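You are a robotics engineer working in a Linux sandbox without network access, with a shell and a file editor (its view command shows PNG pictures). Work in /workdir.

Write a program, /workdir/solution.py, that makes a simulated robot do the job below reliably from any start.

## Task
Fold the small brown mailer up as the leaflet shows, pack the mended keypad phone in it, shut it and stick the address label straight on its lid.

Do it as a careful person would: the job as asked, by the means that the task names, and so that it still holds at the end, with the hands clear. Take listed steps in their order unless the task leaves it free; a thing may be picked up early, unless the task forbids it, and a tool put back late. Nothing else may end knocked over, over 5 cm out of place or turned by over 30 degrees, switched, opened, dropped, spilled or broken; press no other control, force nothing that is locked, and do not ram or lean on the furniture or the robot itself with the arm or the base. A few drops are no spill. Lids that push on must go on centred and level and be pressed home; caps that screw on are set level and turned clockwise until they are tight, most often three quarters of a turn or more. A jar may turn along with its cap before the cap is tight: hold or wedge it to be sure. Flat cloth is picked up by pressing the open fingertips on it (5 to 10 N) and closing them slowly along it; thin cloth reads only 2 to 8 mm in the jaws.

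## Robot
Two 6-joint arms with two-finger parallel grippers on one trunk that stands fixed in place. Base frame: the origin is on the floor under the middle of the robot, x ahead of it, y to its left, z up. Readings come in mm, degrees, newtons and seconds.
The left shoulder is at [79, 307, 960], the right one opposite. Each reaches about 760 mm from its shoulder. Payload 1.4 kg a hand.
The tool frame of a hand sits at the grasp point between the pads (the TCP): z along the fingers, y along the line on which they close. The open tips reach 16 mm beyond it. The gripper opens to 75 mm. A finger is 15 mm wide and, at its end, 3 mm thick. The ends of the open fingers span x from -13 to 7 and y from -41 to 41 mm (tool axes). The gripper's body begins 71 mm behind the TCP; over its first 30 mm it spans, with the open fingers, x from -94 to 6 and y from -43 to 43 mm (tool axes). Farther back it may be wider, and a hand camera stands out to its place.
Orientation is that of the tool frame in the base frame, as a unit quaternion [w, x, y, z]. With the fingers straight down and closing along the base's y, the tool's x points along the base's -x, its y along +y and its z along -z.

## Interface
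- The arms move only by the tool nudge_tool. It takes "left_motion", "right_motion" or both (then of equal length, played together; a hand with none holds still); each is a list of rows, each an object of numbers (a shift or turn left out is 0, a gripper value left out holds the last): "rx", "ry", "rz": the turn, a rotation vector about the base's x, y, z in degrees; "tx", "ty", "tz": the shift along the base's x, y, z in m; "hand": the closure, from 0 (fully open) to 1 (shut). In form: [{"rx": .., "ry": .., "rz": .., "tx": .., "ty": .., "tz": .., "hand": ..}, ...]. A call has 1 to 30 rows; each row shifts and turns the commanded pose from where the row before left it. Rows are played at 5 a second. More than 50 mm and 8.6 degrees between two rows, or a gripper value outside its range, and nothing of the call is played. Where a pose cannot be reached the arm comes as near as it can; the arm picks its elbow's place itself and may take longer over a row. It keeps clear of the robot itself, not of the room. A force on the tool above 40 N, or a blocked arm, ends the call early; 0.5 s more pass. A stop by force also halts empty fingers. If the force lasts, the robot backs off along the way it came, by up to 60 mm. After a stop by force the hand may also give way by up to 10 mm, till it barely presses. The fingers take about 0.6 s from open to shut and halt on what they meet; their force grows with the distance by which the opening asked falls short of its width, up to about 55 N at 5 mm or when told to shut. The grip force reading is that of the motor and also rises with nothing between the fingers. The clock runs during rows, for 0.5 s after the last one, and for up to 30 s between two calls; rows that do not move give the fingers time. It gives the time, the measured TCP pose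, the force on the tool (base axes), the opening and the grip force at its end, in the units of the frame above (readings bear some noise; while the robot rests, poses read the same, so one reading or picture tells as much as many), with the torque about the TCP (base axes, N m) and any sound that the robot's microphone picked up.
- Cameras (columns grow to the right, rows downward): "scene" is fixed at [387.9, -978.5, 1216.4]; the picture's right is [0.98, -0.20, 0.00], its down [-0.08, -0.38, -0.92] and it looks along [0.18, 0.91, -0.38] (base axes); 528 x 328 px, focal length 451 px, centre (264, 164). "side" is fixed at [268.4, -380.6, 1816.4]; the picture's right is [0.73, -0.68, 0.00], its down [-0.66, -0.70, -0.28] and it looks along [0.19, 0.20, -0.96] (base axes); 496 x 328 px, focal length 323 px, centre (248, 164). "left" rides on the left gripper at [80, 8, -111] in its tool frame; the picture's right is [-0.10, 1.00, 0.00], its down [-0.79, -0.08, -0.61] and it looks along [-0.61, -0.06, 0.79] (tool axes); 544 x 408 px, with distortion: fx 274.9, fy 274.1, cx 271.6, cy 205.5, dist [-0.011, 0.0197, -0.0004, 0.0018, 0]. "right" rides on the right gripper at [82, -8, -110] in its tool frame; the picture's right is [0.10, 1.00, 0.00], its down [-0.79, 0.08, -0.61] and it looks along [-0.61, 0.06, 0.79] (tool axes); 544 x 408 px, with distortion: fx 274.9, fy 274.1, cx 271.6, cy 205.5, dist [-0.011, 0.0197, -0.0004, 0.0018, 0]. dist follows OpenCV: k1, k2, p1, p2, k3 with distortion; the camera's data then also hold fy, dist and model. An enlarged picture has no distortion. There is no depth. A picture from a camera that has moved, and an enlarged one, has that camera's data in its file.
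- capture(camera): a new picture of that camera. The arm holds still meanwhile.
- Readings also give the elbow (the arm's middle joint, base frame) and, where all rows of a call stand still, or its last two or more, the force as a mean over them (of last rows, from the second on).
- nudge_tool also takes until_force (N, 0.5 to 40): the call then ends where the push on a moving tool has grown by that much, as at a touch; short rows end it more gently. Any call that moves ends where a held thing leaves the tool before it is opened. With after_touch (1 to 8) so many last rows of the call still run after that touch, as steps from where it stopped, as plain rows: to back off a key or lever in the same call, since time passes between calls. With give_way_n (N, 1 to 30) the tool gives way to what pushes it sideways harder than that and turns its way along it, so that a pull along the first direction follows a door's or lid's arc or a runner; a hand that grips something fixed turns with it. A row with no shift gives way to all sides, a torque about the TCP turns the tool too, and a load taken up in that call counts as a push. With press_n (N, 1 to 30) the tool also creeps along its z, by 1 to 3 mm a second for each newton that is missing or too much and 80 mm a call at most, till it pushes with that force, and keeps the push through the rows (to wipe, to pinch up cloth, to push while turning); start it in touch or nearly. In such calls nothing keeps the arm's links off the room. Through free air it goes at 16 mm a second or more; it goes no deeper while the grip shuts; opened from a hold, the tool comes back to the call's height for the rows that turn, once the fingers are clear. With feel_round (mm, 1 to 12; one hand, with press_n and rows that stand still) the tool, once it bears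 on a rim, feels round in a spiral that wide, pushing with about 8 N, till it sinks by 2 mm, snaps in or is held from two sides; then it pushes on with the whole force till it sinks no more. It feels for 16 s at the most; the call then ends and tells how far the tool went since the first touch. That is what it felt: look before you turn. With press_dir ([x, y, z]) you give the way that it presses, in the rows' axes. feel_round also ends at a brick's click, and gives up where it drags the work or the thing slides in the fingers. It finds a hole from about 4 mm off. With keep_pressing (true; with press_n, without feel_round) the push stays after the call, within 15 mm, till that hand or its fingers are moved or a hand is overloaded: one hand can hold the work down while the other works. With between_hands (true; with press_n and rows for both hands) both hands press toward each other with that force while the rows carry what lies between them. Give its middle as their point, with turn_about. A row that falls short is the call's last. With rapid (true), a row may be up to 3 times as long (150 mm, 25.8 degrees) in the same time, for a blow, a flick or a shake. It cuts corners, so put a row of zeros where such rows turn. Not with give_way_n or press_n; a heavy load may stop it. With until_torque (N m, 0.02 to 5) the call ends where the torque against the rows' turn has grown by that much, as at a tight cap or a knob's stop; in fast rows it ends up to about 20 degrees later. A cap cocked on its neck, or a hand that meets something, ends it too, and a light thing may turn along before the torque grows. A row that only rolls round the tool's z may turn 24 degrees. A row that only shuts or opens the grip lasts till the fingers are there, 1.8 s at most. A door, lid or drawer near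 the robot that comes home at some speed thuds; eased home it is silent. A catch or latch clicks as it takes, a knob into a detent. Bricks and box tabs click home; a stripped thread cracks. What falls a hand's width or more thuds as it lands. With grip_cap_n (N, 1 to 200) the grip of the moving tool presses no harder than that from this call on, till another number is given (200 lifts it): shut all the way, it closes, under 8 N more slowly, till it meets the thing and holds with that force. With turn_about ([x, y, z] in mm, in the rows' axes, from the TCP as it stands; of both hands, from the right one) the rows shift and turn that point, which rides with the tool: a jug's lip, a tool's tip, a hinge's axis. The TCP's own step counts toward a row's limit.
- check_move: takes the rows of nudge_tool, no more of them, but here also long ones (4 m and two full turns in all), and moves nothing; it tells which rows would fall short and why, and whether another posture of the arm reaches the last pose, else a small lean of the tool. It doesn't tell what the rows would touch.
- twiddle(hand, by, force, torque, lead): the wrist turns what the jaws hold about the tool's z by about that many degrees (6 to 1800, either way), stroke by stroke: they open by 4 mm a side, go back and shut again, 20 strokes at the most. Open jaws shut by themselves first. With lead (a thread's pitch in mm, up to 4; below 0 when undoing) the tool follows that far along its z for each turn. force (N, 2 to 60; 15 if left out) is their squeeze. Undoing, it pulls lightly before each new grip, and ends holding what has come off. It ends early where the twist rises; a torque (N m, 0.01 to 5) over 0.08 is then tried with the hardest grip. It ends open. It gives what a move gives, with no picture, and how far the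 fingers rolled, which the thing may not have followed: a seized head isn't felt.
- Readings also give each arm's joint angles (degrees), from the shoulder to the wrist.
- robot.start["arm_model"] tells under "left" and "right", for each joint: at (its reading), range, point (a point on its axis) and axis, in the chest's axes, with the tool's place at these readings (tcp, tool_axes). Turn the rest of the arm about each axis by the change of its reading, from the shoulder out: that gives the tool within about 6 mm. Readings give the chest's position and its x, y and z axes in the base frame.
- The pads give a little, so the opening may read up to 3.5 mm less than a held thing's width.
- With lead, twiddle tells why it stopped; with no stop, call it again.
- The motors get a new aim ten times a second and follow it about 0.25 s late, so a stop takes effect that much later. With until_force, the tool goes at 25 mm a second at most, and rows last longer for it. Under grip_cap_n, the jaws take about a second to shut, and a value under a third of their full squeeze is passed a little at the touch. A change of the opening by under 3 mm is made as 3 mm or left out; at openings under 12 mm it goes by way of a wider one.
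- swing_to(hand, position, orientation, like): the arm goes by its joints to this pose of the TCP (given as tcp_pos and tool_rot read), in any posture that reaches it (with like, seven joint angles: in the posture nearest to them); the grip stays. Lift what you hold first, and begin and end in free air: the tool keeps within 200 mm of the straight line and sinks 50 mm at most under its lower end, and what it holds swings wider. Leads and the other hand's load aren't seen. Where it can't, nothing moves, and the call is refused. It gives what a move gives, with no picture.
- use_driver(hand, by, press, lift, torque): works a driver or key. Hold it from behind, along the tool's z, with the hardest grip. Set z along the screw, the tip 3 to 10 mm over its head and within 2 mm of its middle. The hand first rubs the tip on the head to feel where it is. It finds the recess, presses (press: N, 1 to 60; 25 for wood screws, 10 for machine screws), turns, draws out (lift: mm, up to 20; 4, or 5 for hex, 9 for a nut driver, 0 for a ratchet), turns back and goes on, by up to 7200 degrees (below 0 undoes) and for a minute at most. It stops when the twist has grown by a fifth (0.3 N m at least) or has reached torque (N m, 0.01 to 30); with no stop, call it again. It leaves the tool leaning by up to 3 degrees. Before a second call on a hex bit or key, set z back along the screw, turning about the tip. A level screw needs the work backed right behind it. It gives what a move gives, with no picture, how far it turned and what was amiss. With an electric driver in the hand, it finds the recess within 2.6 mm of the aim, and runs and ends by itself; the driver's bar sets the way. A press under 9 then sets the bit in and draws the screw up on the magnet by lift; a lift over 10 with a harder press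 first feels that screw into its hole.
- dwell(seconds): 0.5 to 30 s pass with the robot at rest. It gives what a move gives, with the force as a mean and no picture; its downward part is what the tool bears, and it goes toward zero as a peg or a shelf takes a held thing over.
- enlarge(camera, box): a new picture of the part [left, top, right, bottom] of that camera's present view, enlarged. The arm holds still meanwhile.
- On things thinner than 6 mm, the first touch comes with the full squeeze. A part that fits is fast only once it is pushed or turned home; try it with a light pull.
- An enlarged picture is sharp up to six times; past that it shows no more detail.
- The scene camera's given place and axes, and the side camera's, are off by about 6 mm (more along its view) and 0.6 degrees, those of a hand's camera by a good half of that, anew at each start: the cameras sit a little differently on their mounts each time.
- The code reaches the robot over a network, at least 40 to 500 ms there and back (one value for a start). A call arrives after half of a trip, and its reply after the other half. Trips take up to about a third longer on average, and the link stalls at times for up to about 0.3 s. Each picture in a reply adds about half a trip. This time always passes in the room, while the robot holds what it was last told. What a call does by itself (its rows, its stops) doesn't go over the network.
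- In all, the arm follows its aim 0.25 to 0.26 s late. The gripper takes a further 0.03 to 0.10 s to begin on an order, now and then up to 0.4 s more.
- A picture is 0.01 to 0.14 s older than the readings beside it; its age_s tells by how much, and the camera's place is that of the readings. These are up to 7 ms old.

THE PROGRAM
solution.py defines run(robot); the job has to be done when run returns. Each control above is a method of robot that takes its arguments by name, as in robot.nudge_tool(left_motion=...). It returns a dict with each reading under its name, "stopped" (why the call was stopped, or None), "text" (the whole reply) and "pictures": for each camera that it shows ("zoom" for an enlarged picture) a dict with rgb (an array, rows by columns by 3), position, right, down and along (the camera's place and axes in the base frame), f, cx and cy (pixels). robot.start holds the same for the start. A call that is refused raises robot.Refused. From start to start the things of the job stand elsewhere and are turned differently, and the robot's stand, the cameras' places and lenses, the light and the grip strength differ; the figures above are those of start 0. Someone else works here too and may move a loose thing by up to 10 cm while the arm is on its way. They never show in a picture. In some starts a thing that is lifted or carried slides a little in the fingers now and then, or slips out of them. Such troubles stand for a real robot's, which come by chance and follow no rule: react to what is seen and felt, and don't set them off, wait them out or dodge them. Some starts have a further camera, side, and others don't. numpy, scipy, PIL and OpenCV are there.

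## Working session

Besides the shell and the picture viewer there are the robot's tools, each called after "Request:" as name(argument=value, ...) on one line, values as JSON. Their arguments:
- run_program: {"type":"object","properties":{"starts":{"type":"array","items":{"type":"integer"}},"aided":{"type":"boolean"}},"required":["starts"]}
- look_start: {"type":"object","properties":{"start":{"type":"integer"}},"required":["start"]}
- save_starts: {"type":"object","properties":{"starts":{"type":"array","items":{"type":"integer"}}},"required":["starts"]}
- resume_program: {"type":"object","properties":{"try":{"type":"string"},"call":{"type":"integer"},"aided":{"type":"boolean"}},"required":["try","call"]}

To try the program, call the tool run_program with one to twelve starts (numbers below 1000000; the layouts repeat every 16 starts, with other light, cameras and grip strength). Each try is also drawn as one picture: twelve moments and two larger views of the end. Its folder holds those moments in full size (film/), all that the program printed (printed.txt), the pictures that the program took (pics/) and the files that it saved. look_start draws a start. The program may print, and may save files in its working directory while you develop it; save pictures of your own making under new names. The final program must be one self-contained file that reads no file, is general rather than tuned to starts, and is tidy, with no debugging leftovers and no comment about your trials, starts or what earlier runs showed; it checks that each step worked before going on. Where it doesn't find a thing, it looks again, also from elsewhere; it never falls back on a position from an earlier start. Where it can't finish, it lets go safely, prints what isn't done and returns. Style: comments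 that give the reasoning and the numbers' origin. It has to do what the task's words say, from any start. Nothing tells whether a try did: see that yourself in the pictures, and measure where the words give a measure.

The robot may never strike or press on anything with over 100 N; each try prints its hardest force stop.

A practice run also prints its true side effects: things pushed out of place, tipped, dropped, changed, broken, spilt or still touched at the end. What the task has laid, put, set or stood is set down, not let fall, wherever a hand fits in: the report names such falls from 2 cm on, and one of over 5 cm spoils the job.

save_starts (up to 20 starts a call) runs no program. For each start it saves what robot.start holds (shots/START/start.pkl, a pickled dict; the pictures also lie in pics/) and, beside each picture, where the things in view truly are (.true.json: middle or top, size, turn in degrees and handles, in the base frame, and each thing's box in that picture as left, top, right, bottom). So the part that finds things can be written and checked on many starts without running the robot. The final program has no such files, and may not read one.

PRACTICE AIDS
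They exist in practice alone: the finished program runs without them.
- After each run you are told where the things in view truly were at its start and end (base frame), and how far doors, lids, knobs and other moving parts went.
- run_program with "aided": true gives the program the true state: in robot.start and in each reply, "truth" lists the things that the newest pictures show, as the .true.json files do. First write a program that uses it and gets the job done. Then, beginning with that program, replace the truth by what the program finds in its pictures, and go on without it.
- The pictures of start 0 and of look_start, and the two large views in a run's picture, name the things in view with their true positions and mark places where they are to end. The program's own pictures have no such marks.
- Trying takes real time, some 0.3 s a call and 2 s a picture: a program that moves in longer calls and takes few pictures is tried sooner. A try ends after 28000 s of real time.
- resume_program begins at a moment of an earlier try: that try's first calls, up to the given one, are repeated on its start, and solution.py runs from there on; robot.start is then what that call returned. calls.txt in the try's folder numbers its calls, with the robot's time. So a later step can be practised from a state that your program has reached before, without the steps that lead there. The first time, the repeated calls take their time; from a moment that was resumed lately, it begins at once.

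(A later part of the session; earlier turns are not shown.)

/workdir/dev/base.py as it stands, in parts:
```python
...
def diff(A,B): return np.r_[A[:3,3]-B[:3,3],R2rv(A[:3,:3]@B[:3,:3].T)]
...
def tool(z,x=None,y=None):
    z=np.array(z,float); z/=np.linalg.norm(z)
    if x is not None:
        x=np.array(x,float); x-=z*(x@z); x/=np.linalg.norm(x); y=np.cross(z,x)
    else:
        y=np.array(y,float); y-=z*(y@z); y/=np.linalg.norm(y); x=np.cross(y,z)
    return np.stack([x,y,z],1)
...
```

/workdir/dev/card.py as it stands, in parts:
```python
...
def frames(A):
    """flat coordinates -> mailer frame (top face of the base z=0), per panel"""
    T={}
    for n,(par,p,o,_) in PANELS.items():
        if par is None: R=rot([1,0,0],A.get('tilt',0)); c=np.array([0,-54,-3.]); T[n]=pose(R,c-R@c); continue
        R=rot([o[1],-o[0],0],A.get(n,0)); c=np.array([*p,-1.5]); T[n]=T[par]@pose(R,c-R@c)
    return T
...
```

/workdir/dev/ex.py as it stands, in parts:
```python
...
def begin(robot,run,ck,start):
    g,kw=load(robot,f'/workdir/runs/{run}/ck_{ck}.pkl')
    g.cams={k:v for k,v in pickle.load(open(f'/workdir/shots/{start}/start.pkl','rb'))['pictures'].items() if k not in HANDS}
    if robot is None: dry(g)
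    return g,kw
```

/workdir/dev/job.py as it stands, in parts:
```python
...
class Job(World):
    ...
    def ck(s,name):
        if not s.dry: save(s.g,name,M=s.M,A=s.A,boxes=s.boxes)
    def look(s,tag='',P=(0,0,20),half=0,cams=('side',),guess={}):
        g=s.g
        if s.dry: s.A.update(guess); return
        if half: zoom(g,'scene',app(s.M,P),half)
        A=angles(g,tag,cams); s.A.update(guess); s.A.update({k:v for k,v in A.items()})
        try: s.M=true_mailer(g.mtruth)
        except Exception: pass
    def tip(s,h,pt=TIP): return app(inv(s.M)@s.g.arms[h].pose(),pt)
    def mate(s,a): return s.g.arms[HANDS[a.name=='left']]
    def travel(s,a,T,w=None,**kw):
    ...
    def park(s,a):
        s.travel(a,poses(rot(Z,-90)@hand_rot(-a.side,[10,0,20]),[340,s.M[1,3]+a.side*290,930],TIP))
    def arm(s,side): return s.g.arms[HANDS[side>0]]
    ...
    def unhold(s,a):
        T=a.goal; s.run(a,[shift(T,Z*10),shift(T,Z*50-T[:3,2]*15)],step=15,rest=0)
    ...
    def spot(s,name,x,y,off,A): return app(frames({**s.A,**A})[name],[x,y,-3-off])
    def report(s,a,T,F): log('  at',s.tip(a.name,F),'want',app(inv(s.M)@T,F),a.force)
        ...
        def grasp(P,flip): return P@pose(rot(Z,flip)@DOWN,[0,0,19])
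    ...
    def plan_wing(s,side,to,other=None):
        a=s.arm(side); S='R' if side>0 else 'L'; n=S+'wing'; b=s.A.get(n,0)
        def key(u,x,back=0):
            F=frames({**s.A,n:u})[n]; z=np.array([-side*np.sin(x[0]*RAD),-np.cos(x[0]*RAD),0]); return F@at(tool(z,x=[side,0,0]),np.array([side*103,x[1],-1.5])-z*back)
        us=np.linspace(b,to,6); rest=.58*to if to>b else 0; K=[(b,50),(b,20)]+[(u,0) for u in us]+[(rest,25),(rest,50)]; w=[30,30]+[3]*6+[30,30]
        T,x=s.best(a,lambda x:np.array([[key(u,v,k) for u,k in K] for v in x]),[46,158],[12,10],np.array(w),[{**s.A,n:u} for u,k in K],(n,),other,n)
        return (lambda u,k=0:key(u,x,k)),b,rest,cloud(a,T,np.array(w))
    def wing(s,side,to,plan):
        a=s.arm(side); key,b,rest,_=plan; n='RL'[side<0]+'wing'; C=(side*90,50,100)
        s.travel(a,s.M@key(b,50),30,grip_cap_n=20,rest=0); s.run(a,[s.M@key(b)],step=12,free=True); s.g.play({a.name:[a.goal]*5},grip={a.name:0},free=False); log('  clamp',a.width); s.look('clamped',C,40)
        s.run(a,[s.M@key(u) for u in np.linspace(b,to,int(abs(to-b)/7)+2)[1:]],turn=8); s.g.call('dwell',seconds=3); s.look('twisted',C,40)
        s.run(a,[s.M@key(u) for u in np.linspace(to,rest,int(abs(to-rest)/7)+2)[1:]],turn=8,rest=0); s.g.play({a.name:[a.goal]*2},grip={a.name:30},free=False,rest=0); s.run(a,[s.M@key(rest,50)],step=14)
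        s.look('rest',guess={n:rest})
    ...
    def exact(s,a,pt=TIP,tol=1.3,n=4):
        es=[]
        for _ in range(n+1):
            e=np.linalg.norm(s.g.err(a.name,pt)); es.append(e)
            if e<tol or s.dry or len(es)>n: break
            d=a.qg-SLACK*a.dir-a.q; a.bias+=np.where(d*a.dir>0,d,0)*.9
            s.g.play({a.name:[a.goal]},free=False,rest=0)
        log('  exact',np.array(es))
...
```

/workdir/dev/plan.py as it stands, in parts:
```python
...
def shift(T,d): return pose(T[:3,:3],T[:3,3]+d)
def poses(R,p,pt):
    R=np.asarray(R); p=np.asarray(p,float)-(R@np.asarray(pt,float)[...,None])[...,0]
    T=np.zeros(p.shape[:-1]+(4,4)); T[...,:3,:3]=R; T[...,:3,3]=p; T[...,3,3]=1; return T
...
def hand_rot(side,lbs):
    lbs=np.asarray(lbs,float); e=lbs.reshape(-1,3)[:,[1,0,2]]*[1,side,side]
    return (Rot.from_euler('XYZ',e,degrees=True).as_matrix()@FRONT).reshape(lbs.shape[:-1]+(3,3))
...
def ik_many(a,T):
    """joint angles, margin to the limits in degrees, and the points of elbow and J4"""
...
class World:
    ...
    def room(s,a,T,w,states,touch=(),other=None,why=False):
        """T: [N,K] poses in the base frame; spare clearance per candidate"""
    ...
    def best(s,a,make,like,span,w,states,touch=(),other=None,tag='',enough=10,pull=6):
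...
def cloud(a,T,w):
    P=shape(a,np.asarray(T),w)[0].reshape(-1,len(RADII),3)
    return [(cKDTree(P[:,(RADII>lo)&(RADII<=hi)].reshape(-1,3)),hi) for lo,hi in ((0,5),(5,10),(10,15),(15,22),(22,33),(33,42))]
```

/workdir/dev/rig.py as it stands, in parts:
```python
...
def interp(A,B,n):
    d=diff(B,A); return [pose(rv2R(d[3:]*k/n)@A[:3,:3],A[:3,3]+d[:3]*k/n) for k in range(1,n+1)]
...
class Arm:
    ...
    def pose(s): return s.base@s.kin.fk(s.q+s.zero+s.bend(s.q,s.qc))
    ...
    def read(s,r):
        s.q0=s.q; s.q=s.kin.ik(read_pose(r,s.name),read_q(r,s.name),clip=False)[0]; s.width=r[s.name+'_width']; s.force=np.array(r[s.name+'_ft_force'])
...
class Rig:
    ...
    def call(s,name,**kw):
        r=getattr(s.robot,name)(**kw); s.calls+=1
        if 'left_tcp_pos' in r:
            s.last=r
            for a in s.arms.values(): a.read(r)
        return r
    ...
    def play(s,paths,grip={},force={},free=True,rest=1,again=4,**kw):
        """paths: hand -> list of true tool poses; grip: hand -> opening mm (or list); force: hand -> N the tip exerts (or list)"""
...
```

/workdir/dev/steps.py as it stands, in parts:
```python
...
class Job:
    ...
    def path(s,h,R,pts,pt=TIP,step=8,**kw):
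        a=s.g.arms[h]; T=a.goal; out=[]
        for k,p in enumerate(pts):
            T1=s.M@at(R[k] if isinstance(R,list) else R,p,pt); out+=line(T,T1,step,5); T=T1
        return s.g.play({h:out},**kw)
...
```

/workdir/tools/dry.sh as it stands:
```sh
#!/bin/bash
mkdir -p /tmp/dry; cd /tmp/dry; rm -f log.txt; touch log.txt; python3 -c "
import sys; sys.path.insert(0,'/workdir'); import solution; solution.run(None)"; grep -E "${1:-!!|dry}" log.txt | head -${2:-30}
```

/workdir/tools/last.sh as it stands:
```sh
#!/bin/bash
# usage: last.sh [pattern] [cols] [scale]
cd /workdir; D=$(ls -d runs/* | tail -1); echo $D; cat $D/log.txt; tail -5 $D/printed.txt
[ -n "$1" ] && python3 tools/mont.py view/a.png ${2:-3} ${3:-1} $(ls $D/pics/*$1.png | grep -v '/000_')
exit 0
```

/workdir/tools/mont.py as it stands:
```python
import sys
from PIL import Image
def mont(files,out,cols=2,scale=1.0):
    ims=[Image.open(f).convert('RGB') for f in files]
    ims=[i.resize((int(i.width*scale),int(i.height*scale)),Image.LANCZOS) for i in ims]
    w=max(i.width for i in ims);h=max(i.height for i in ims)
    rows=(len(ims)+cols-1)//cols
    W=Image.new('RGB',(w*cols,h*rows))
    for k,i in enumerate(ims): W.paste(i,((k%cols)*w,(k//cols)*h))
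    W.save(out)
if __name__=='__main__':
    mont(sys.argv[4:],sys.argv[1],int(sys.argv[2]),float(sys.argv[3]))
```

Request:
resume_program(try="052_start10", call=542, aided=true)

```text
start 10: the program ran to its end; ended at 816 s after 31 calls; force stops 1, the hardest at 43 N; side effects: post box is still touched; post box right inner is still touched; picture: runs/056_start10/film.png
truly, at the start (base frame, mm): small brown mailer middle [401.0, 29.0, 741.0], turned -82.0 degrees; mended keypad phone middle [525.0, 246.0, 748.0], turned -43.0 degrees; small brown mailer inside top [405.0, 29.0, 743.0], turned -82.0 degrees; address label middle [524.0, -251.0, 815.0], turned -97.0 degrees; small brown mailer left inner wall middle [376.0, 199.0, 741.0], turned to 0.0 degrees (shut 90.0, open 0.0); small brown mailer left wall top middle [380.0, 172.0, 741.0], turned to 0.0 degrees (shut 90.0, open 0.0); label feeder middle [562.0, -256.0, 777.0], turned -97.0 degrees; small brown mailer left front ear middle [309.0, 130.0, 741.0], turned to -0.0 degrees (shut 90.0, open 0.0); small brown mailer left outer wall middle [384.0, 145.0, 741.0], turned to 0.0 degrees (shut 90.0, open 0.0); small brown mailer right inner wall middle [425.0, -141.0, 741.0], turned to 0.0 degrees (shut 90.0, open 0.0); small brown mailer right front ear middle [341.0, -94.0, 741.0], turned to -0.0 degrees (shut 90.0, open 0.0); small brown mailer right wall top middle [421.0, -115.0, 741.0], turned to 0.0 degrees (shut 90.0, open 0.0); small brown mailer left back ear middle [461.0, 151.0, 741.0], turned to 0.0 degrees (shut 90.0, open 0.0)
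truly, at the end (base frame, mm): small brown mailer middle [430.0, 105.0, 741.0], turned -93.0 degrees; mended keypad phone middle [448.0, 310.0, 748.0], turned 0.0 degrees; small brown mailer inside top [434.0, 105.0, 743.0], turned -93.0 degrees; address label middle [524.0, -251.0, 815.0], turned -97.0 degrees; small brown mailer right outer wall middle [425.0, 12.0, 766.0], turned to 89.6 degrees (shut 90.0, open 0.0); small brown mailer right inner wall middle [425.0, 19.0, 767.0], turned to 101.7 degrees (shut 90.0, open 0.0); small brown mailer right front ear middle [394.0, 17.0, 764.0], turned to 89.5 degrees (shut 90.0, open 0.0); small brown mailer right wall top middle [425.0, 15.0, 790.0], turned to 77.5 degrees (shut 90.0, open 0.0); small brown mailer right lid wing middle [482.0, 3.0, 843.0], turned to -5.2 degrees (shut 90.0, open 0.0); small brown mailer front wall middle [376.0, 108.0, 765.0], turned to 90.0 degrees (shut 90.0, open 0.0); small brown mailer back wall middle [484.0, 102.0, 766.0], turned to 89.2 degrees (shut 90.0, open 0.0); small brown mailer lid middle [486.0, 102.0, 842.0], turned to -0.8 degrees (shut 90.0, open 0.0); small brown mailer left inner wall middle [435.0, 191.0, 767.0], turned to 101.5 degrees (shut 90.0, open 0.0); small brown mailer left wall top middle [435.0, 195.0, 790.0], turned to 77.4 degrees (shut 90.0, open 0.0); small brown mailer left outer wall middle [436.0, 199.0, 766.0], turned to 89.6 degrees (shut 90.0, open 0.0); small brown mailer tuck flap middle [488.0, 102.0, 915.0], turned to -0.9 degrees (shut 90.0, open 0.0)
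truly, parts that move: small brown mailer left inner wall turns from 90 (shut) to 0 (open) degrees: 0 at the start, 0 to 101.5 on the way, 101.5 at the end; small brown mailer left wall top turns from 90 (shut) to 0 (open) degrees: 0 at the start, 0 to 77.4 on the way, 77.4 at the end; small brown mailer left front ear turns from 90 (shut) to 0 (open) degrees: -0 at the start, -0 to -0 on the way, -0 at the end; small brown mailer left outer wall turns from 90 (shut) to 0 (open) degrees: 0 at the start, 0 to 89.6 on the way, 89.6 at the end; small brown mailer right inner wall turns from 90 (shut) to 0 (open) degrees: 0 at the start, 0 to 131.9 on the way, 101.7 at the end; small brown mailer right front ear turns from 90 (shut) to 0 (open) degrees: -0 at the start, -0 to 90.3 on the way, 89.5 at the end; small brown mailer right wall top turns from 90 (shut) to 0 (open) degrees: 0 at the start, 0 to 79.5 on the way, 77.5 at the end; small brown mailer left back ear turns from 90 (shut) to 0 (open) degrees: 0 at the start, 0 to 89.5 on the way, 89.5 at the end
```

```bash
cd /workdir && tools/last.sh zoom 4 0.65 | grep -v plan | sed 's/ | seen.*//; s/ L[a-z]*=[0-9-]*//g' | cut -c1-330
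```

```text
runs/056_start10
  down 3 33.47836543830645 11.3
  down 6 33.373106069145116 11.2
  down 9 32.53489998281393 11.1
  down 12 28.780565535402978 11.3
  down 14.634169660620893 22.43641880999981 11.3
   [light #549] ([433.0, 108.0, 741.0], -94.0, 0) Rfear=90 Rin=125 Rout=90 Rtop=48 Rwing=-5 back=88 front=89 lid=-1
8.1 [90.8  2.7 15.7]
   [firm #552] ([434.0, 108.0, 743.0], -94.0, 1) Rfear=89 Rin=122 Rout=90 Rtop=56 Rwing=-5 back=88 front=89 lid=-1
== checkpoint firm call 552 t 802.1
4 3.750102355573362 600 9.1 [-0.4  0.5 -0.3  0.4  1.6 -0.4] 32.2
   [roll 4 #555] ([433.0, 108.0, 741.0], -94.0, 0) Rfear=90 Rin=120 Rout=90 Rtop=59 Rwing=-5 back=88 front=89 lid=-1
8 6.128375174172027 637 10.3 [ 1.2  2.8  0.7  2.   1.8 -0.3] 32.7
   [roll 8 #558] ([434.0, 110.0, 741.0], -93.0, 0) Rfear=90 Rin=118 Rout=90 Rtop=60 Rwing=-5 back=88 front=89 lid=-1
12 10.349567035504771 918 12.8 [ 0.9  2.7  0.3  1.8  1.8 -0.8] 34.7
   [roll 12 #561] ([434.0, 110.0, 741.0], -93.0, 0) Rfear=90 Rin=111 Rout=90 Rtop=68 Rwing=-5 back=88 front=90 lid=-1
16 14.19789525310457 1165 15.2 [ 0.7  2.6  0.7  1.9  1.9 -0.9] 32.2
   [roll 16 #564] ([434.0, 110.0, 741.0], -93.0, 0) Rfear=89 Rin=104 Rout=90 Rtop=76 Rwing=-5 back=88 front=90 lid=-1
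20 17.611614606761357 1436 17.6 [ 0.9  3.1  1.2  2.5  2.  -0.8] 33.6
   [roll 20 #567] ([434.0, 110.0, 741.0], -93.0, 0) Rfear=89 Rin=102 Rout=90 Rtop=78 Rwing=-5 back=88 front=90 lid=-1
  note#568 heard: click, click
22 19.11936099413238 1794 18.7 [ 1.3  4.   1.5  3.   2.  -0.7] 35.4
   [roll 22 #570] ([434.0, 110.0, 741.0], -93.0, 0) Rfear=89 Rin=101 Rout=90 Rtop=79 Rwing=-5 back=88 front=90 lid=-1
  note#571 stopped in row 2 (right hand): the force on the tool passed its limit at 43 N (the readings are from after the stop); the commanded pose is now the measured one
   [opened #573] ([430.0, 105.0, 741.0], -93.0, 0) Rfear=89 Rin=101 Rout=89 Rtop=77 Rwing=-5 back=89 front=90
== checkpoint opened call 573 t 816.0
```

```bash
cd /workdir && cat >> dev/job.py <<'EOF'
    def pack(s,P0):
        a=s.g.left; grasp=lambda P,flip:P@pose(rot(Z,flip)@DOWN,[0,0,19]); P1=s.M@pose(None,[0,-8,0])
        G0,G1=[grasp(P,max((0,180),key=lambda f:ik_many(a,grasp(P,f))[1])) for P in (P0,P1)]; s.boxes.pop('phone',0)
        s.travel(a,shift(G0,Z*70),75,grip_cap_n=200); s.run(a,[G0],step=12,free=True); s.run(a,[G0]*4,w=0,grip_cap_n=20); log('phone width',a.width)
        s.run(a,[shift(G0,Z*75)],step=20); s.travel(a,shift(G1,Z*75)); log(s.room(a,np.array([[shift(G1,Z*z) for z in (75,40,0)]]),48,[s.A],why=True))
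        s.run(a,[shift(G1,Z*8)],step=14); s.run(a,[G1],step=3); s.look('set',(0,0,40),70); s.run(a,[G1]*2,w=66); s.run(a,[shift(G1,Z*70)],step=20)
    def plan_clamp(s,a,states,other):
        side=-a.side
        make=lambda x:poses(hand_rot(side,np.c_[0*x[:,0],x[:,0],0*x[:,0]])[:,None],np.c_[0*x[:,0]+side*90,x[:,1],0*x[:,0]+28][:,None],TIP)
        S='RL'[side<0]; return s.best(a,make,[38,-25],[15,8],12,states,(S+'out',S+'in',S+'top',S+'fear',S+'bear','front'),other,'clamp')[0][0]
    def clamp(s,a,T):
        s.travel(a,shift(T,Z*45),40,grip_cap_n=20,rest=0); s.run(a,[T],step=12,free=True); s.g.play({a.name:[T]*6},grip={a.name:0},force={a.name:-Z*4},free=False); log('  clamp',a.width,s.tip(a.name))
    def unclamp(s,a):
        s.g.play({a.name:[a.pose()]*2},grip={a.name:40},free=False,rest=0); s.run(a,[shift(a.goal,Z*45)],step=14,rest=0)
EOF
cat > solution.py <<'EOF'
import sys; sys.path.insert(0,'/workdir/dev')
from job import *
def run(robot):
    g,kw=begin(robot,'056_start10','opened',10); s=j=Job(g,**kw); a=g.right
    s.A.update(Lout=90,Ltop=78,Lin=101,Lfear=90,Lbear=90,Rbear=90,Rfear=90,Rout=90,Rtop=78,Rin=101,back=89,front=90)
    s.run(a,[shift(a.goal,Z*55)],step=14); s.park(a)
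    s.pack(pose(None,[448,310,740])); s.look('packed'); s.ck('packed')
    for side in (1,-1):
        a=s.arm(side); o=s.mate(a); p=s.plan_wing(side,125); s.clamp(o,s.plan_clamp(o,[s.A],p[3])); s.look('held'); s.wing(side,125,p); s.park(a); s.unclamp(o); s.park(o); s.ck('wing%d'%side)
EOF
tools/dry.sh 'plan|!!|room|aim|want|dry|reach'
```

```text
  plan Rwing right [ 46 158] {'reach': -1, 'tuck': 2, 'lid': 5}
  plan clamp left [ 43 -23] {'other': -4, 'Lin': 9, 'front': 10}
  dry #591 gap -0 (66,82) margins 31 12 [ 21.6  19.9 144.1 -24.9 103.   11.8] [ 49.7  63.9  38.8  75.7 133.7  90.8]
  plan Lwing left [ 47 157] {'reach': 3, 'tuck': 3, 'lid': 6}
  plan clamp right [ 45 -24] {'other': -6, 'front': 9, 'Rin': 9}
  dry #606 gap 3 (82,73) margins 48 54 [ 29.6  24.7 110.   19.7 130.1  49.6] [ 52.3  37.7 108.9   3.9 123.9  50.1]
```

```bash
cd /workdir && python3 - <<'EOF'
p='dev/job.py'; t=open(p).read()
t=t.replace("np.array([side*103,x[1],-1.5])","np.array([side*x[2],x[1],-1.5])").replace("[46,158],[12,10]","[30,168,106],[12,6,3]")
i=t.index("    def plan_clamp("); k=t.index("    def unclamp(")
t=t[:i]+'''    def plan_clamp(s,a,states,other):
        side=-a.side
        make=lambda x:poses(hand_rot(side,np.c_[x[:,0],0*x[:,0],0*x[:,0]+90])[:,None],np.c_[side*x[:,1],0*x[:,0]-54,0*x[:,0]+28][:,None],TIP)
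        return s.best(a,make,[35,45],[15,15],12,states,('Rfear','Lfear','front'),other,'clamp')[0][0]
    def clamp(s,a,T):
        s.travel(a,shift(T,Z*45),36,grip_cap_n=20,rest=0); s.run(a,[T],step=12,free=True); s.g.play({a.name:[T]*6},grip={a.name:0},force={a.name:-Z*4},free=False); log('  clamp',a.width,s.tip(a.name))
    def twist_tuck(s,a,to=100,lid=-8):
        side=-a.side; b=s.A.get('tuck',0); l0=s.A.get('lid',0)
        def key(u,x,back=0):
            A={**s.A,'tuck':u,'lid':l0+(lid-l0)*(u-b)/(to-b)}; z=np.array([-side*np.sin(x[0]*RAD),-np.cos(x[0]*RAD),0]); return frames(A)['tuck']@at(tool(z,x=[side,0,0]),np.array([side*x[1],222,-1.5])-z*back),A
        us=np.linspace(b,to,8); rest=.58*to; K=[(b,55),(b,20)]+[(u,0) for u in us]+[(rest,25),(rest,55)]; w=[36,36]+[3]*8+[36,36]
        T,x=s.best(a,lambda x:np.array([[key(u,v,k)[0] for u,k in K] for v in x]),[10,10],[25,25],np.array(w),[key(u,(0,0))[1] for u,k in K],('tuck',),None,'tuck')
        P=lambda u,k=0:s.M@key(u,x,k)[0]; C=(0,40,130)
        s.travel(a,P(b,55),36,grip_cap_n=20,rest=0); s.run(a,[P(b)],step=12,free=True); s.g.play({a.name:[a.goal]*5},grip={a.name:0},free=False); log('  clamp',a.width); s.look('clamped',C,60)
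        s.run(a,[P(u) for u in np.linspace(b,to,15)[1:]],turn=8,force=-Z*2); s.g.call('dwell',seconds=5); s.look('twisted',C,60)
        s.run(a,[P(u) for u in np.linspace(to,rest,7)[1:]],turn=8,rest=0); s.g.play({a.name:[a.goal]*2},grip={a.name:36},free=False,rest=0); s.run(a,[P(rest,55)],step=14)
        s.look('rest',C,60,guess={'tuck':rest})
'''+t[k:]
open(p,'w').write(t)
EOF
cat > solution.py <<'EOF'
import sys; sys.path.insert(0,'/workdir/dev')
from job import *
def run(robot):
    g,kw=begin(robot,'056_start10','opened',10); s=j=Job(g,**kw); a=g.right
    s.A.update(Lout=90,Ltop=78,Lin=101,Lfear=90,Lbear=90,Rbear=90,Rfear=90,Rout=90,Rtop=78,Rin=101,back=89,front=90)
    s.run(a,[shift(a.goal,Z*55)],step=14); s.park(a)
    s.pack(pose(None,[448,310,740])); s.look('packed'); s.ck('packed')
    for side in (1,-1):
        a=s.arm(side); o=s.mate(a); p=s.plan_wing(side,145); s.clamp(o,s.plan_clamp(o,[s.A],p[3])); s.look('held'); s.wing(side,145,p); s.park(a); s.unclamp(o); s.park(o); s.ck('wing%d'%side)
    s.twist_tuck(g.left); s.ck('tuck')
EOF
tools/dry.sh 'plan|!!|room|aim|want|dry|reach'
```

```text
  plan Rwing right [ 18 165 106] {'reach': -29, 'tuck': -11, 'lid': -8}Traceback (most recent call last):
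  File "<string>", line 2, in <module>
    import sys; sys.path.insert(0,'/workdir'); import solution; solution.run(None)
                                                                ~~~~~~~~~~~~^^^^^^
  File "/workdir/solution.py", line 9, in run
    a=s.arm(side); o=s.mate(a); p=s.plan_wing(side,145); s.clamp(o,s.plan_clamp(o,[s.A],p[3])); s.look('held'); s.wing(side,145,p); s.park(a); s.unclamp(o); s.park(o); s.ck('wing%d'%side)
                                  ~~~~~~~~~~~^^^^^^^^^^
  File "/workdir/dev/job.py", line 345, in plan_wing
    T,x=s.best(a,lambda x:np.array([[key(u,v,k) for u,k in K] for v in x]),[30,168,106],[12,6,3],np.array(w),[{**s.A,n:u} for u,k in K],(n,),other,n)
        ~~~~~~^^^^^^^^^^^^^^^^^^^^^^^^^^^^^^^^^^^^^^^^^^^^^^^^^^^^^^^^^^^^^^^^^^^^^^^^^^^^^^^^^^^^^^^^^^^^^^^^^^^^^^^^^^^^^^^^^^^^^^^^^^^^^^^^^^^^^^^
  File "/workdir/dev/plan.py", line 77, in best
    assert s.spare>-15 and y.get('reach',0)>-6,y
           ^^^^^^^^^^^^^^^^^^^^^^^^^^^^^^^^^^^
AssertionError: {'reach': -29, 'tuck': -11, 'lid': -8}
```

```bash
cd /workdir && cat >> dev/job.py <<'EOF'
    def shove(s,a,goal):
        G=inv(s.M)@a.goal; n=int(max(np.linalg.norm((goal@G)[:3,3]-a.goal[:3,3])/15,np.linalg.norm(diff(goal,s.M)[3:])/RAD/4,2))
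        s.g.play({a.name:[m@G for m in interp(s.M,goal,n)]},force={a.name:-Z*2},free=False); s.M=goal; s.look('shoved')
EOF
cat > solution.py <<'EOF'
import sys; sys.path.insert(0,'/workdir/dev')
from job import *
def run(robot):
    g,kw=begin(robot,'056_start10','opened',10); s=j=Job(g,**kw); a=g.right
    s.A.update(Lout=90,Ltop=78,Lin=101,Lfear=90,Lbear=90,Rbear=90,Rfear=90,Rout=90,Rtop=78,Rin=101,back=89,front=90)
    s.run(a,[shift(a.goal,Z*55)],step=14); s.park(a)
    s.pack(pose(None,[448,310,740])); s.look('packed'); s.ck('packed')
    o=g.left; s.clamp(o,s.plan_clamp(o,[s.A],None)); s.shove(o,pose(rot(Z,-90),[385,0,743])); s.ck('station')
    for side in (1,-1):
        a=s.arm(side); o=s.mate(a); p=s.plan_wing(side,145,cloud(o,[o.goal],5) if side>0 else None)
        if side<0: s.clamp(o,s.plan_clamp(o,[s.A],p[3])); s.look('held')
        s.wing(side,145,p); s.park(a); s.unclamp(o); s.park(o); s.ck('wing%d'%side)
    s.twist_tuck(g.left); s.ck('tuck')
EOF
tools/dry.sh 'plan|!!|room|aim|want|dry|reach'
```

```text
  plan clamp left [35 45] {'tuck': 11, 'Lin': 11, 'Ltop': 11}
  plan Rwing right [ 28 168 106] {'other': -20, 'tuck': -11, 'lid': -4}Traceback (most recent call last):
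  File "<string>", line 2, in <module>
    import sys; sys.path.insert(0,'/workdir'); import solution; solution.run(None)
                                                                ~~~~~~~~~~~~^^^^^^
  File "/workdir/solution.py", line 10, in run
    a=s.arm(side); o=s.mate(a); p=s.plan_wing(side,145,cloud(o,[o.goal],5) if side>0 else None)
                                  ~~~~~~~~~~~^^^^^^^^^^^^^^^^^^^^^^^^^^^^^^^^^^^^^^^^^^^^^^^^^^
  File "/workdir/dev/job.py", line 345, in plan_wing
    T,x=s.best(a,lambda x:np.array([[key(u,v,k) for u,k in K] for v in x]),[30,168,106],[12,6,3],np.array(w),[{**s.A,n:u} for u,k in K],(n,),other,n)
        ~~~~~~^^^^^^^^^^^^^^^^^^^^^^^^^^^^^^^^^^^^^^^^^^^^^^^^^^^^^^^^^^^^^^^^^^^^^^^^^^^^^^^^^^^^^^^^^^^^^^^^^^^^^^^^^^^^^^^^^^^^^^^^^^^^^^^^^^^^^^^
  File "/workdir/dev/plan.py", line 77, in best
    assert s.spare>-15 and y.get('reach',0)>-6,y
           ^^^^^^^^^^^^^^^^^^^^^^^^^^^^^^^^^^^
AssertionError: {'other': -20, 'tuck': -11, 'lid': -4}
```

```bash
cd /workdir && sed -i 's/\[30,168,106\],\[12,6,3\]/[32,172,106],[12,4,2]/; s/s.best(a,make,\[35,45\],\[15,15\],12/s.best(a,make,[45,45],[15,20],12/' dev/job.py && cat > solution.py <<'EOF'
import sys; sys.path.insert(0,'/workdir/dev')
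from job import *
def run(robot):
    g,kw=begin(robot,'056_start10','opened',10); s=j=Job(g,**kw); a=g.right
    s.A.update(Lout=90,Ltop=78,Lin=101,Lfear=90,Lbear=90,Rbear=90,Rfear=90,Rout=90,Rtop=78,Rin=101,back=89,front=90)
    s.run(a,[shift(a.goal,Z*55)],step=14); s.park(a)
    s.pack(pose(None,[448,310,740])); s.look('packed'); s.ck('packed')
    o=g.left; s.clamp(o,s.plan_clamp(o,[s.A],None)); s.shove(o,pose(rot(Z,-90),[385,0,743])); s.unclamp(o); s.ck('station')
    for side in (1,-1):
        a=s.arm(side); o=s.mate(a); p=s.plan_wing(side,142)
        s.clamp(o,s.plan_clamp(o,[s.A],p[3])); s.look('held')
        s.wing(side,142,p); s.park(a); s.unclamp(o); s.park(o); s.ck('wing%d'%side)
    s.twist_tuck(g.left); s.ck('tuck')
EOF
tools/dry.sh 'plan|!!|room|aim|want|dry|reach'
```

```text
  plan clamp left [42 41] {'Lin': 9, 'Ltop': 10, 'front': 13}
  plan Rwing right [ 44 173 107] {'tuck': -1, 'lid': 5, 'reach': 15}
  plan clamp left [59 60] {'Ltop': -7, 'Lin': -7, 'Lout': -6}
  dry #597 gap -3 (60,82) margins 36 15 [ 22.3  28.8 139.  -19.2  37.9 -54.1] [ 44.6  43.4  73.   70.8 131.5 102.9]
  plan Lwing left [ 44 173 107] {'tuck': -1, 'lid': 5, 'reach': 15}
  plan clamp right [59 60] {'Rtop': -7, 'Rin': -7, 'Rout': -6}
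  dry #612 gap 6 (82,57) margins 15 34 [ 45.6  44.6  70.6  72.9 133.3  97.5] [ 20.8  27.8 140.3 -19.3  35.6 -49.6]
  plan tuck left [16  6] {'reach': -16, 'trunk': 0, 'tuck': 9}Traceback (most recent call last):
  File "<string>", line 2, in <module>
    import sys; sys.path.insert(0,'/workdir'); import solution; solution.run(None)
                                                                ~~~~~~~~~~~~^^^^^^
  File "/workdir/solution.py", line 13, in run
    s.twist_tuck(g.left); s.ck('tuck')
    ~~~~~~~~~~~~^^^^^^^^
  File "/workdir/dev/job.py", line 403, in twist_tuck
    T,x=s.best(a,lambda x:np.array([[key(u,v,k)[0] for u,k in K] for v in x]),[10,10],[25,25],np.array(w),[key(u,(0,0))[1] for u,k in K],('tuck',),None,'tuck')
        ~~~~~~^^^^^^^^^^^^^^^^^^^^^^^^^^^^^^^^^^^^^^^^^^^^^^^^^^^^^^^^^^^^^^^^^^^^^^^^^^^^^^^^^^^^^^^^^^^^^^^^^^^^^^^^^^^^^^^^^^^^^^^^^^^^^^^^^^^^^^^^^^^^^^^^^
  File "/workdir/dev/plan.py", line 77, in best
    assert s.spare>-15 and y.get('reach',0)>-6,y
           ^^^^^^^^^^^^^^^^^^^^^^^^^^^^^^^^^^^
AssertionError: {'reach': -16, 'trunk': 0, 'tuck': 9}
```

```bash
cd /workdir && cat >> dev/job.py <<'EOF'
    def plan_rail(s,a,other):
        side=-a.side; S='RL'[side<0]; pt=np.array([-20.,0,-2.6])
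        make=lambda x:poses(hand_rot(side,np.c_[x[:,0],x[:,1],x[:,2]])[:,None],np.c_[0*x[:,0]+side*88,x[:,3],0*x[:,0]+49.5][:,None],pt)
        return s.best(a,make,[44,0,-90,-15],[4,3,20,10],30,[s.A],(S+'out',S+'in',S+'top',S+'fear',S+'bear','front'),other,'rail')[0][0],pt
    def rail(s,a,plan,N=8):
        T,pt=plan; s.travel(a,shift(T,Z*35),30,grip_cap_n=20,rest=0); s.run(a,[shift(T,Z*8)],step=12,free=True)
        s.g.play({a.name:[T]*4},force={a.name:[[0,0,-N*f,*pt] for f in (.2,.5,.8,1)]},free=False); s.report(a,T,pt)
EOF
sed -i 's/\[32,172,106\],\[12,4,2\]/[42,172,106],[8,4,2]/' dev/job.py
cat > /tmp/t.py <<'EOF'
import sys; sys.path.insert(0,'/workdir/dev')
from job import *
g,kw=begin(None,'056_start10','opened',10); s=Job(g,**kw); s.boxes.pop('phone')
s.A.update(Lout=90,Ltop=78,Lin=101,Lfear=90,Lbear=90,Rbear=90,Rfear=90,Rout=90,Rtop=78,Rin=101,back=89,front=90)
A=dict(s.A)
for x in (400,420,440,460):
    s.M=pose(rot(Z,-90),[x,0,743]); s.A=dict(A); log(x)
    try: p=s.plan_wing(1,142); s.plan_rail(g.left,p[3])
    except AssertionError: pass
    try: s.twist_tuck(g.left)
    except AssertionError: pass
EOF
cd /tmp/dry && rm -f log.txt && python3 /tmp/t.py; grep -E '^[0-9]|plan' log.txt
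```

```text
400
  plan Rwing right [ 50 172 107] {'tuck': 2, 'lid': 6, 'reach': 10}
  plan rail left [ 44   0 -78 -16] {'other': 10, 'Ltop': 14, 'Lout': 15}
  plan tuck left [21 -3] {'reach': -14, 'tuck': 9, 'trunk': 10}
420
  plan Rwing right [ 50 172 107] {'tuck': 2, 'lid': 6, 'reach': 9}
  plan rail left [ 44   0 -79 -16] {'other': 10, 'Ltop': 14, 'Lout': 15}
  plan tuck left [ 27 -13] {'reach': -12, 'tuck': 8, 'front': 16}
440
  plan Rwing right [ 50 172 107] {'tuck': 2, 'lid': 6, 'reach': 7}
  plan rail left [ 45   0 -82 -16] {'other': 10, 'Ltop': 14, 'Lout': 15}
  plan tuck left [ 33 -15] {'reach': -10, 'tuck': 8, 'Lin': 15}
460
  plan Rwing right [ 50 172 107] {'tuck': 2, 'reach': 3, 'lid': 6}
  plan rail left [ 45   0 -83 -15] {'other': 10, 'Ltop': 14, 'Lout': 15}
  plan tuck left [35 10] {'reach': -11, 'tuck': 7, 'Lin': 15}
```

```bash
cat > /tmp/t.py <<'EOF'
import sys; sys.path.insert(0,'/workdir/dev')
from job import *
g,kw=begin(None,'056_start10','opened',10); s=Job(g,**kw); a=g.left
print(a.kin.lim.T/RAD)
for x,y,yaw in ((420,0,-90),(430,105,-90),(430,105,-110)):
  s.M=pose(rot(Z,yaw),[x,y,743])
  for side in (-1,1):
    for lean in (0,30):
      out=[]
      for u in (0,45,70,95):
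        z=np.array([np.sin(lean*RAD),-np.cos(lean*RAD),0]); T=s.M@frames({'back':90,'tuck':u})['tuck']@at(tool(z,x=[side,0,0]),[0,222,-1.5])
        q,m=ik_many(a,T)[:2]; out.append('%s %d'%(np.rint(q[2:]/RAD).astype(int),m))
      print(x,y,yaw,side,lean,*out)
EOF
cd /tmp/dry && python3 /tmp/t.py
```

```text
[[-148.  -88.    2.  -88.    2. -118.]
 [ 173.  118.  175.   88.  178.  118.]]
420 0 -90 -1 0 [ 14  98  90 -50] -20 [ 91  25 124 -48] 54 [113 -24 142 -63] 36 [115 -92 147 -98] -4
420 0 -90 -1 30 [ 54  63  65 -55] 15 [119  -8  92 -62] 56 [136 -54 105 -75] 33 [ 135 -102  108  -94] -13
420 0 -90 1 0 [ 31  91  90 122] -3 [112  13 119 123] -5 [133 -39 135 111] 7 [ 133 -104  139   84] -16
420 0 -90 1 30 [ 76  53  62 115] 2 [126 -16  82 110] 7 [141 -61  91 100] 17 [ 139 -104   93   87] -16
430 105 -90 -1 0 [ 31  91  90 -61] -2 [113  11 117 -59] 58 [135 -41 132 -71] 40 [ 135 -105  136  -95] -17
430 105 -90 -1 30 [ 67  64  62 -69] 23 [131 -10  80 -71] 43 [151 -61  89 -80] 24 [ 149 -115   92  -93] -27
430 105 -90 1 0 [ 59  79  90 110] 8 [127   3 109 111] 7 [149 -52 120 102] 15 [ 148 -117  123   87] -28
430 105 -90 1 30 [ 80  59  60 100] 17 [132 -14  69  99] 19 [148 -63  72  95] 23 [ 147 -112   73   89] -24
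430 105 -110 -1 0 [ 40  87  90 -78] 0 [122   1 102 -78] 40 [145 -53 108 -83] 29 [ 144 -112  110  -92] -23
430 105 -110 -1 30 [ 49  82  60 -89] 5 [126  -2  60 -89] 28 [149 -57  61 -90] 26 [ 148 -115   61  -90] -27
430 105 -110 1 0 [48 83 90 92] 4 [126  -1  92  92] 26 [149 -57  92  91] 25 [ 148 -116   93   90] -27
430 105 -110 1 30 [52 81 60 80] 7 [118   1  52  80] 38 [137 -51  48  84] 33 [ 136 -104   47   92] -15
```

```bash
cd /workdir && python3 - <<'EOF'
p='dev/job.py'; t=open(p).read()
t=t.replace("def twist_tuck(s,a,to=100,lid=-8)","def twist_tuck(s,a,to=100,lid=-24)")
t=t.replace("A={**s.A,'tuck':u,'lid':l0+(lid-l0)*(u-b)/(to-b)}","A={**s.A,'tuck':u,'lid':np.interp(u,[b,to-35,to],[l0+8,l0,lid])}")
t=t.replace("[10,10],[25,25],np.array(w)","[25,0],[15,25],np.array(w)")
i=t.index("    def plan_rail(")
t=t[:i]+'''    def plan_rail(s,a,other,pt=(-20.,0,-2.6),X=88,w=30,lean=44):
        side=-a.side; S='RL'[side<0]; pt=np.array(pt)
        make=lambda x:poses(hand_rot(side,np.c_[x[:,0],x[:,1],x[:,2]])[:,None],np.c_[0*x[:,0]+side*X,x[:,3],0*x[:,0]+49.5][:,None],pt)
        return s.best(a,make,[lean,0,-90,-12],[4,0,20*(w<40),8],w,[s.A],(S+'out',S+'in',S+'top',S+'fear',S+'bear','front'),other,'rail')[0][0],pt,w
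    def rail(s,a,plan,N=8):
        T,pt,w=plan; s.travel(a,shift(T,Z*35),w,grip_cap_n=20,rest=0); s.run(a,[shift(T,Z*8)],step=12,free=True); s.exact(a,pt,2,2)
        s.g.play({a.name:[T]*4},force={a.name:[[0,0,-N*f,*pt] for f in (.2,.5,.8,1)]},free=False); s.report(a,T,pt)
    def shut(s,a,X=45):
        o=s.mate(a); X=X*a.side; l0,b=s.A.get('lid',0),s.A['tuck']
        # lid, tuck, stand-off, force
        K=np.array([[l0,b,30,0],[l0,b,8,0],[l0,b+8,2,1],[l0+5,88,2,3],[15,112,2,4],[30,115,2,4],[45,115,2,4],[58,115,2,4],[68,112,2,4],[76,106,2,4],[76,100,20,0]],float)
        def key(u,x):
            k=[np.interp(u,np.arange(len(K)),c) for c in K.T]; A={'lid':k[0],'tuck':k[1]}; p=s.spot('tuck',X,207+20,k[2],A); d=np.array([X,54,46.5])-p
            return at(hand_rot(-a.side,[x[0],x[1],90]),p),A,k[3]*d/np.linalg.norm(d)
        us=np.arange(len(K)); T,x=s.best(a,lambda x:np.array([[key(u,v)[0] for u in us] for v in x]),[15,42],[15,8],0,[{**s.A,**key(u,(0,0))[1]} for u in us],('tuck','lid','front'),tag='shut')
        R=s.M[:3,:3]; M=s.M; C=(0,0,80); s.rail(o,s.plan_rail(o,cloud(a,T,0),(-3,0,15),90,56,40),14); s.look('rail',C,70)
        s.travel(a,T[0],0,grip_cap_n=20,rest=0); s.run(a,T[1:2],step=10,free=True); s.exact(a,TIP,2,2)
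        for u in range(2,10):
            ks=[key(v,x) for v in (u-.67,u-.33,u)]
            s.g.play({a.name:[M@k[0] for k in ks]},force={a.name:[R@k[2] for k in ks]},free=False); s.report(a,T[u],TIP); s.look('u %d'%u,C,70); s.M=M; s.ck('u%d'%u)
        s.run(a,T[-1:],step=6); s.look('let go',C,70,guess={'lid':76,'tuck':100}); s.ck('tucked')
'''
open(p,'w').write(t)
EOF
cat > solution.py <<'EOF'
import sys; sys.path.insert(0,'/workdir/dev')
from job import *
def run(robot):
    g,kw=begin(robot,'056_start10','opened',10); s=j=Job(g,**kw); a=g.right
    s.A.update(Lout=90,Ltop=78,Lin=101,Lfear=90,Lbear=90,Rbear=90,Rfear=90,Rout=90,Rtop=78,Rin=101,back=89,front=90)
    s.run(a,[shift(a.goal,Z*55)],step=14); s.park(a)
    s.pack(pose(None,[448,310,740])); s.look('packed'); s.ck('packed')
    o=g.left; s.clamp(o,s.plan_clamp(o,[s.A],None)); s.shove(o,pose(rot(Z,-90),[415,0,743])); s.unclamp(o); s.ck('station')
    for side in (1,-1):
        a=s.arm(side); o=s.mate(a); p=s.plan_wing(side,142)
        s.rail(o,s.plan_rail(o,p[3])); s.look('held')
        s.wing(side,142,p); s.park(a); s.unhold(o); s.park(o); s.ck('wing%d'%side)
    s.twist_tuck(g.left); s.ck('tuck')
    if s.dry: s.shut(g.left)
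EOF
tools/dry.sh 'plan|!!|room|aim|want|dry|reach' | grep -v want
```

```text
  plan clamp left [42 41] {'Lin': 9, 'Ltop': 10, 'front': 13}
  plan Rwing right [ 50 172 107] {'tuck': 2, 'lid': 6, 'reach': 10}
  plan rail left [ 44   0 -78 -13] {'other': 10, 'Ltop': 14, 'Lout': 15}
  dry #597 gap 21 (82,82) margins 24 14 [ 13.8  39.9 115.7  12.1  47.7  94. ] [ 44.   50.3  63.4  74.4 137.5 103. ]
  plan Lwing left [ 50 172 107] {'tuck': 2, 'lid': 6, 'reach': 10}
  plan rail right [ 45   0 -79 -18] {'Rwing': 9, 'other': 12, 'Rtop': 14}
  dry #611 gap 18 (83,82) margins 11 18 [ 45.   51.6  60.6  76.7 139.4  97.7] [ 12.5  38.5 118.9  10.1  45.3 100.1]
  plan tuck left [25  1] {'tuck': 9, 'front': 16, 'lid': 16}
  plan shut left [15 42] {'lid': 16, 'tuck': 17, 'Lwing': 21}
  plan rail right [ 44   0 -90  -4] {'other': -13, 'label': 10, 'Rwing': 13}
  dry #630 gap 15 (23,82) margins 63 13 [ 50.2  30.6  86.4  22.5 109.5 -54.7] [  8.1  39.4 116.   16.6  45.2 105.2]
  dry #631 gap 8 (23,82) margins 64 13 [ 51.4  30.1  91.4  18.3 110.3 -53.7] [  8.1  39.4 116.   16.6  45.2 105.2]
  dry #632 gap 7 (52,82) margins 65 13 [ 51.9  30.   93.2  16.7 110.6 -53.2] [  8.1  39.4 116.   16.6  45.2 105.2]
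  dry #633 gap 9 (52,82) margins 66 13 [ 53.3  29.2  96.6  14.5 111.5 -52.1] [  8.1  39.4 116.   16.6  45.2 105.2]
  dry #634 gap 20 (52,82) margins 65 13 [ 55.1  28.7 100.9  11.3 112.6 -50.6] [  8.1  39.4 116.   16.6  45.2 105.2]
```

Request:
resume_program(try="056_start10", call=573, aided=true)

```text
start 10: the program ran to its end; ended at 961 s after 78 calls; force stops 1, the hardest at 43 N; side effects: none; picture: runs/057_start10/film.png
truly, at the start (base frame, mm): small brown mailer middle [401.0, 29.0, 741.0], turned -82.0 degrees; mended keypad phone middle [525.0, 246.0, 748.0], turned -43.0 degrees; small brown mailer inside top [405.0, 29.0, 743.0], turned -82.0 degrees; address label middle [524.0, -251.0, 815.0], turned -97.0 degrees; small brown mailer left inner wall middle [376.0, 199.0, 741.0], turned to 0.0 degrees (shut 90.0, open 0.0); small brown mailer left wall top middle [380.0, 172.0, 741.0], turned to 0.0 degrees (shut 90.0, open 0.0); label feeder middle [562.0, -256.0, 777.0], turned -97.0 degrees; small brown mailer left front ear middle [309.0, 130.0, 741.0], turned to -0.0 degrees (shut 90.0, open 0.0); small brown mailer left outer wall middle [384.0, 145.0, 741.0], turned to 0.0 degrees (shut 90.0, open 0.0); small brown mailer right inner wall middle [425.0, -141.0, 741.0], turned to 0.0 degrees (shut 90.0, open 0.0); small brown mailer right front ear middle [341.0, -94.0, 741.0], turned to -0.0 degrees (shut 90.0, open 0.0); small brown mailer right wall top middle [421.0, -115.0, 741.0], turned to 0.0 degrees (shut 90.0, open 0.0); small brown mailer left back ear middle [461.0, 151.0, 741.0], turned to 0.0 degrees (shut 90.0, open 0.0)
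truly, at the end (base frame, mm): small brown mailer middle [450.0, -8.0, 741.0], turned -107.0 degrees; mended keypad phone middle [454.0, -21.0, 751.0], turned -112.0 degrees; small brown mailer inside top [454.0, -9.0, 743.0], turned -107.0 degrees; address label middle [524.0, -251.0, 815.0], turned -97.0 degrees; small brown mailer tuck flap middle [507.0, -25.0, 915.0], turned to -0.1 degrees (shut 90.0, open 0.0); small brown mailer lid middle [504.0, -24.0, 842.0], turned to -1.5 degrees (shut 90.0, open 0.0); small brown mailer left lid wing middle [513.0, 62.0, 844.0], turned to 81.3 degrees (shut 90.0, open 0.0); small brown mailer right lid wing middle [464.0, -100.0, 844.0], turned to 81.4 degrees (shut 90.0, open 0.0); small brown mailer left wall top middle [476.0, 79.0, 790.0], turned to 77.4 degrees (shut 90.0, open 0.0); small brown mailer front wall middle [399.0, 8.0, 765.0], turned to 90.5 degrees (shut 90.0, open 0.0); small brown mailer left inner wall middle [475.0, 75.0, 767.0], turned to 101.5 degrees (shut 90.0, open 0.0); small brown mailer right wall top middle [424.0, -94.0, 790.0], turned to 77.0 degrees (shut 90.0, open 0.0); small brown mailer left outer wall middle [477.0, 82.0, 766.0], turned to 89.6 degrees (shut 90.0, open 0.0); small brown mailer back wall middle [502.0, -23.0, 766.0], turned to 89.4 degrees (shut 90.0, open 0.0); small brown mailer left back ear middle [506.0, 70.0, 764.0], turned to 89.5 degrees (shut 90.0, open 0.0); small brown mailer right inner wall middle [426.0, -90.0, 767.0], turned to 101.9 degrees (shut 90.0, open 0.0)
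truly, parts that move: small brown mailer left inner wall turns from 90 (shut) to 0 (open) degrees: 0 at the start, 0 to 101.6 on the way, 101.5 at the end; small brown mailer left wall top turns from 90 (shut) to 0 (open) degrees: 0 at the start, 0 to 77.4 on the way, 77.4 at the end; small brown mailer left front ear turns from 90 (shut) to 0 (open) degrees: -0 at the start, -0 to -0 on the way, -0 at the end; small brown mailer left outer wall turns from 90 (shut) to 0 (open) degrees: 0 at the start, 0 to 90.5 on the way, 89.6 at the end; small brown mailer right inner wall turns from 90 (shut) to 0 (open) degrees: 0 at the start, 0 to 131.9 on the way, 101.9 at the end; small brown mailer right front ear turns from 90 (shut) to 0 (open) degrees: -0 at the start, -0 to 90.3 on the way, 89.5 at the end; small brown mailer right wall top turns from 90 (shut) to 0 (open) degrees: 0 at the start, 0 to 79.5 on the way, 77 at the end; small brown mailer left back ear turns from 90 (shut) to 0 (open) degrees: 0 at the start, 0 to 90 on the way, 89.5 at the end
```

```bash
cd /workdir && tools/last.sh zoom 4 0.65 | grep -v plan | sed -E 's/ \| seen.*//; s/ [LR](in|out|top|fear|bear)=[0-9-]*//g' | cut -c1-330
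```

```text
runs/057_start10
phone width 48.1
{'tuck': -37, 'lid': -10, 'Rwing': -4}
  note#582 the left forearm leant on something, up to 6 N
   [set #584] ([430.0, 107.0, 744.0], -94.0, 3) Rwing=-5 back=89 front=90
  note#585 the left forearm leant on something, up to 5 N
   [packed #587] ([425.0, 120.0, 741.0], -87.0, 0) Rwing=-5 back=89 front=89 lid=-1
== checkpoint packed call 587 t 838.1
  clamp 2.9 [-48.2 -60.9  22.3]
   [shoved #592] ([411.0, 1.0, 742.0], -89.0, 0) Lwing=-1 back=89 front=90
== checkpoint station call 594 t 849.1
  exact [2.  0.7]
  at [-88.9 -14.4  54. ] want [-88.  -12.8  49.5] [ 1.1  0.5 11.6]
   [held #599] ([411.0, 1.0, 741.0], -89.0, 0) Lwing=-1 back=89 front=90
  !! off its command right [-1.1  0.2  0.8 -1.4 -2.6 -1.6]
  clamp 2.5
   [clamped #604] ([411.0, 1.0, 741.0], -89.0, 0) Lwing=-1 Rwing=-5 back=89 front=90 lid=-1
   [twisted #608] ([412.0, 1.0, 741.0], -89.0, 0) Lwing=-1 Rwing=142 back=90 front=90
   [rest #612] ([412.0, 1.0, 741.0], -89.0, 0) Lwing=-1 Rwing=81 back=89 front=90 lid=1
== checkpoint wing1 call 615 t 893.0
  exact [5.4 4.2 3.7]
  at [ 86.6 -19.4  53.8] want [ 88.  -19.3  49.5] [ 0.4 -3.4 14.5]
   [held #621] ([412.0, 2.0, 741.0], -88.0, 0) Rwing=81 back=89 front=90 lid=1
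  clamp 2.5
   [clamped #626] ([412.0, 2.0, 741.0], -88.0, 0) Rwing=81 back=89 front=90
   [twisted #630] ([413.0, 2.0, 741.0], -89.0, 0) Lwing=142 Rwing=81 front=90
   [rest #634] ([411.0, 4.0, 741.0], -88.0, 0) Lwing=81 Rwing=81 back=89 front=90
  !! off its command right [-0.2 -2.9 -0.2 -0.4  1.2 -2. ]
== checkpoint wing-1 call 637 t 935.3
  clamp 6.6
   [clamped #642] ([411.0, -6.0, 743.0], -89.0, 1) Lwing=81 Rwing=81 back=89 front=90 lid=-3
   [twisted #646] ([432.0, -9.0, 741.0], -100.0, 0) Lwing=81 Rwing=81 back=89 front=90 lid=-1
   [rest #651] ([450.0, -8.0, 741.0], -107.0, 0) Lwing=81 Rwing=81 back=89 front=90 lid=-1
== checkpoint tuck call 651 t 960.9
```

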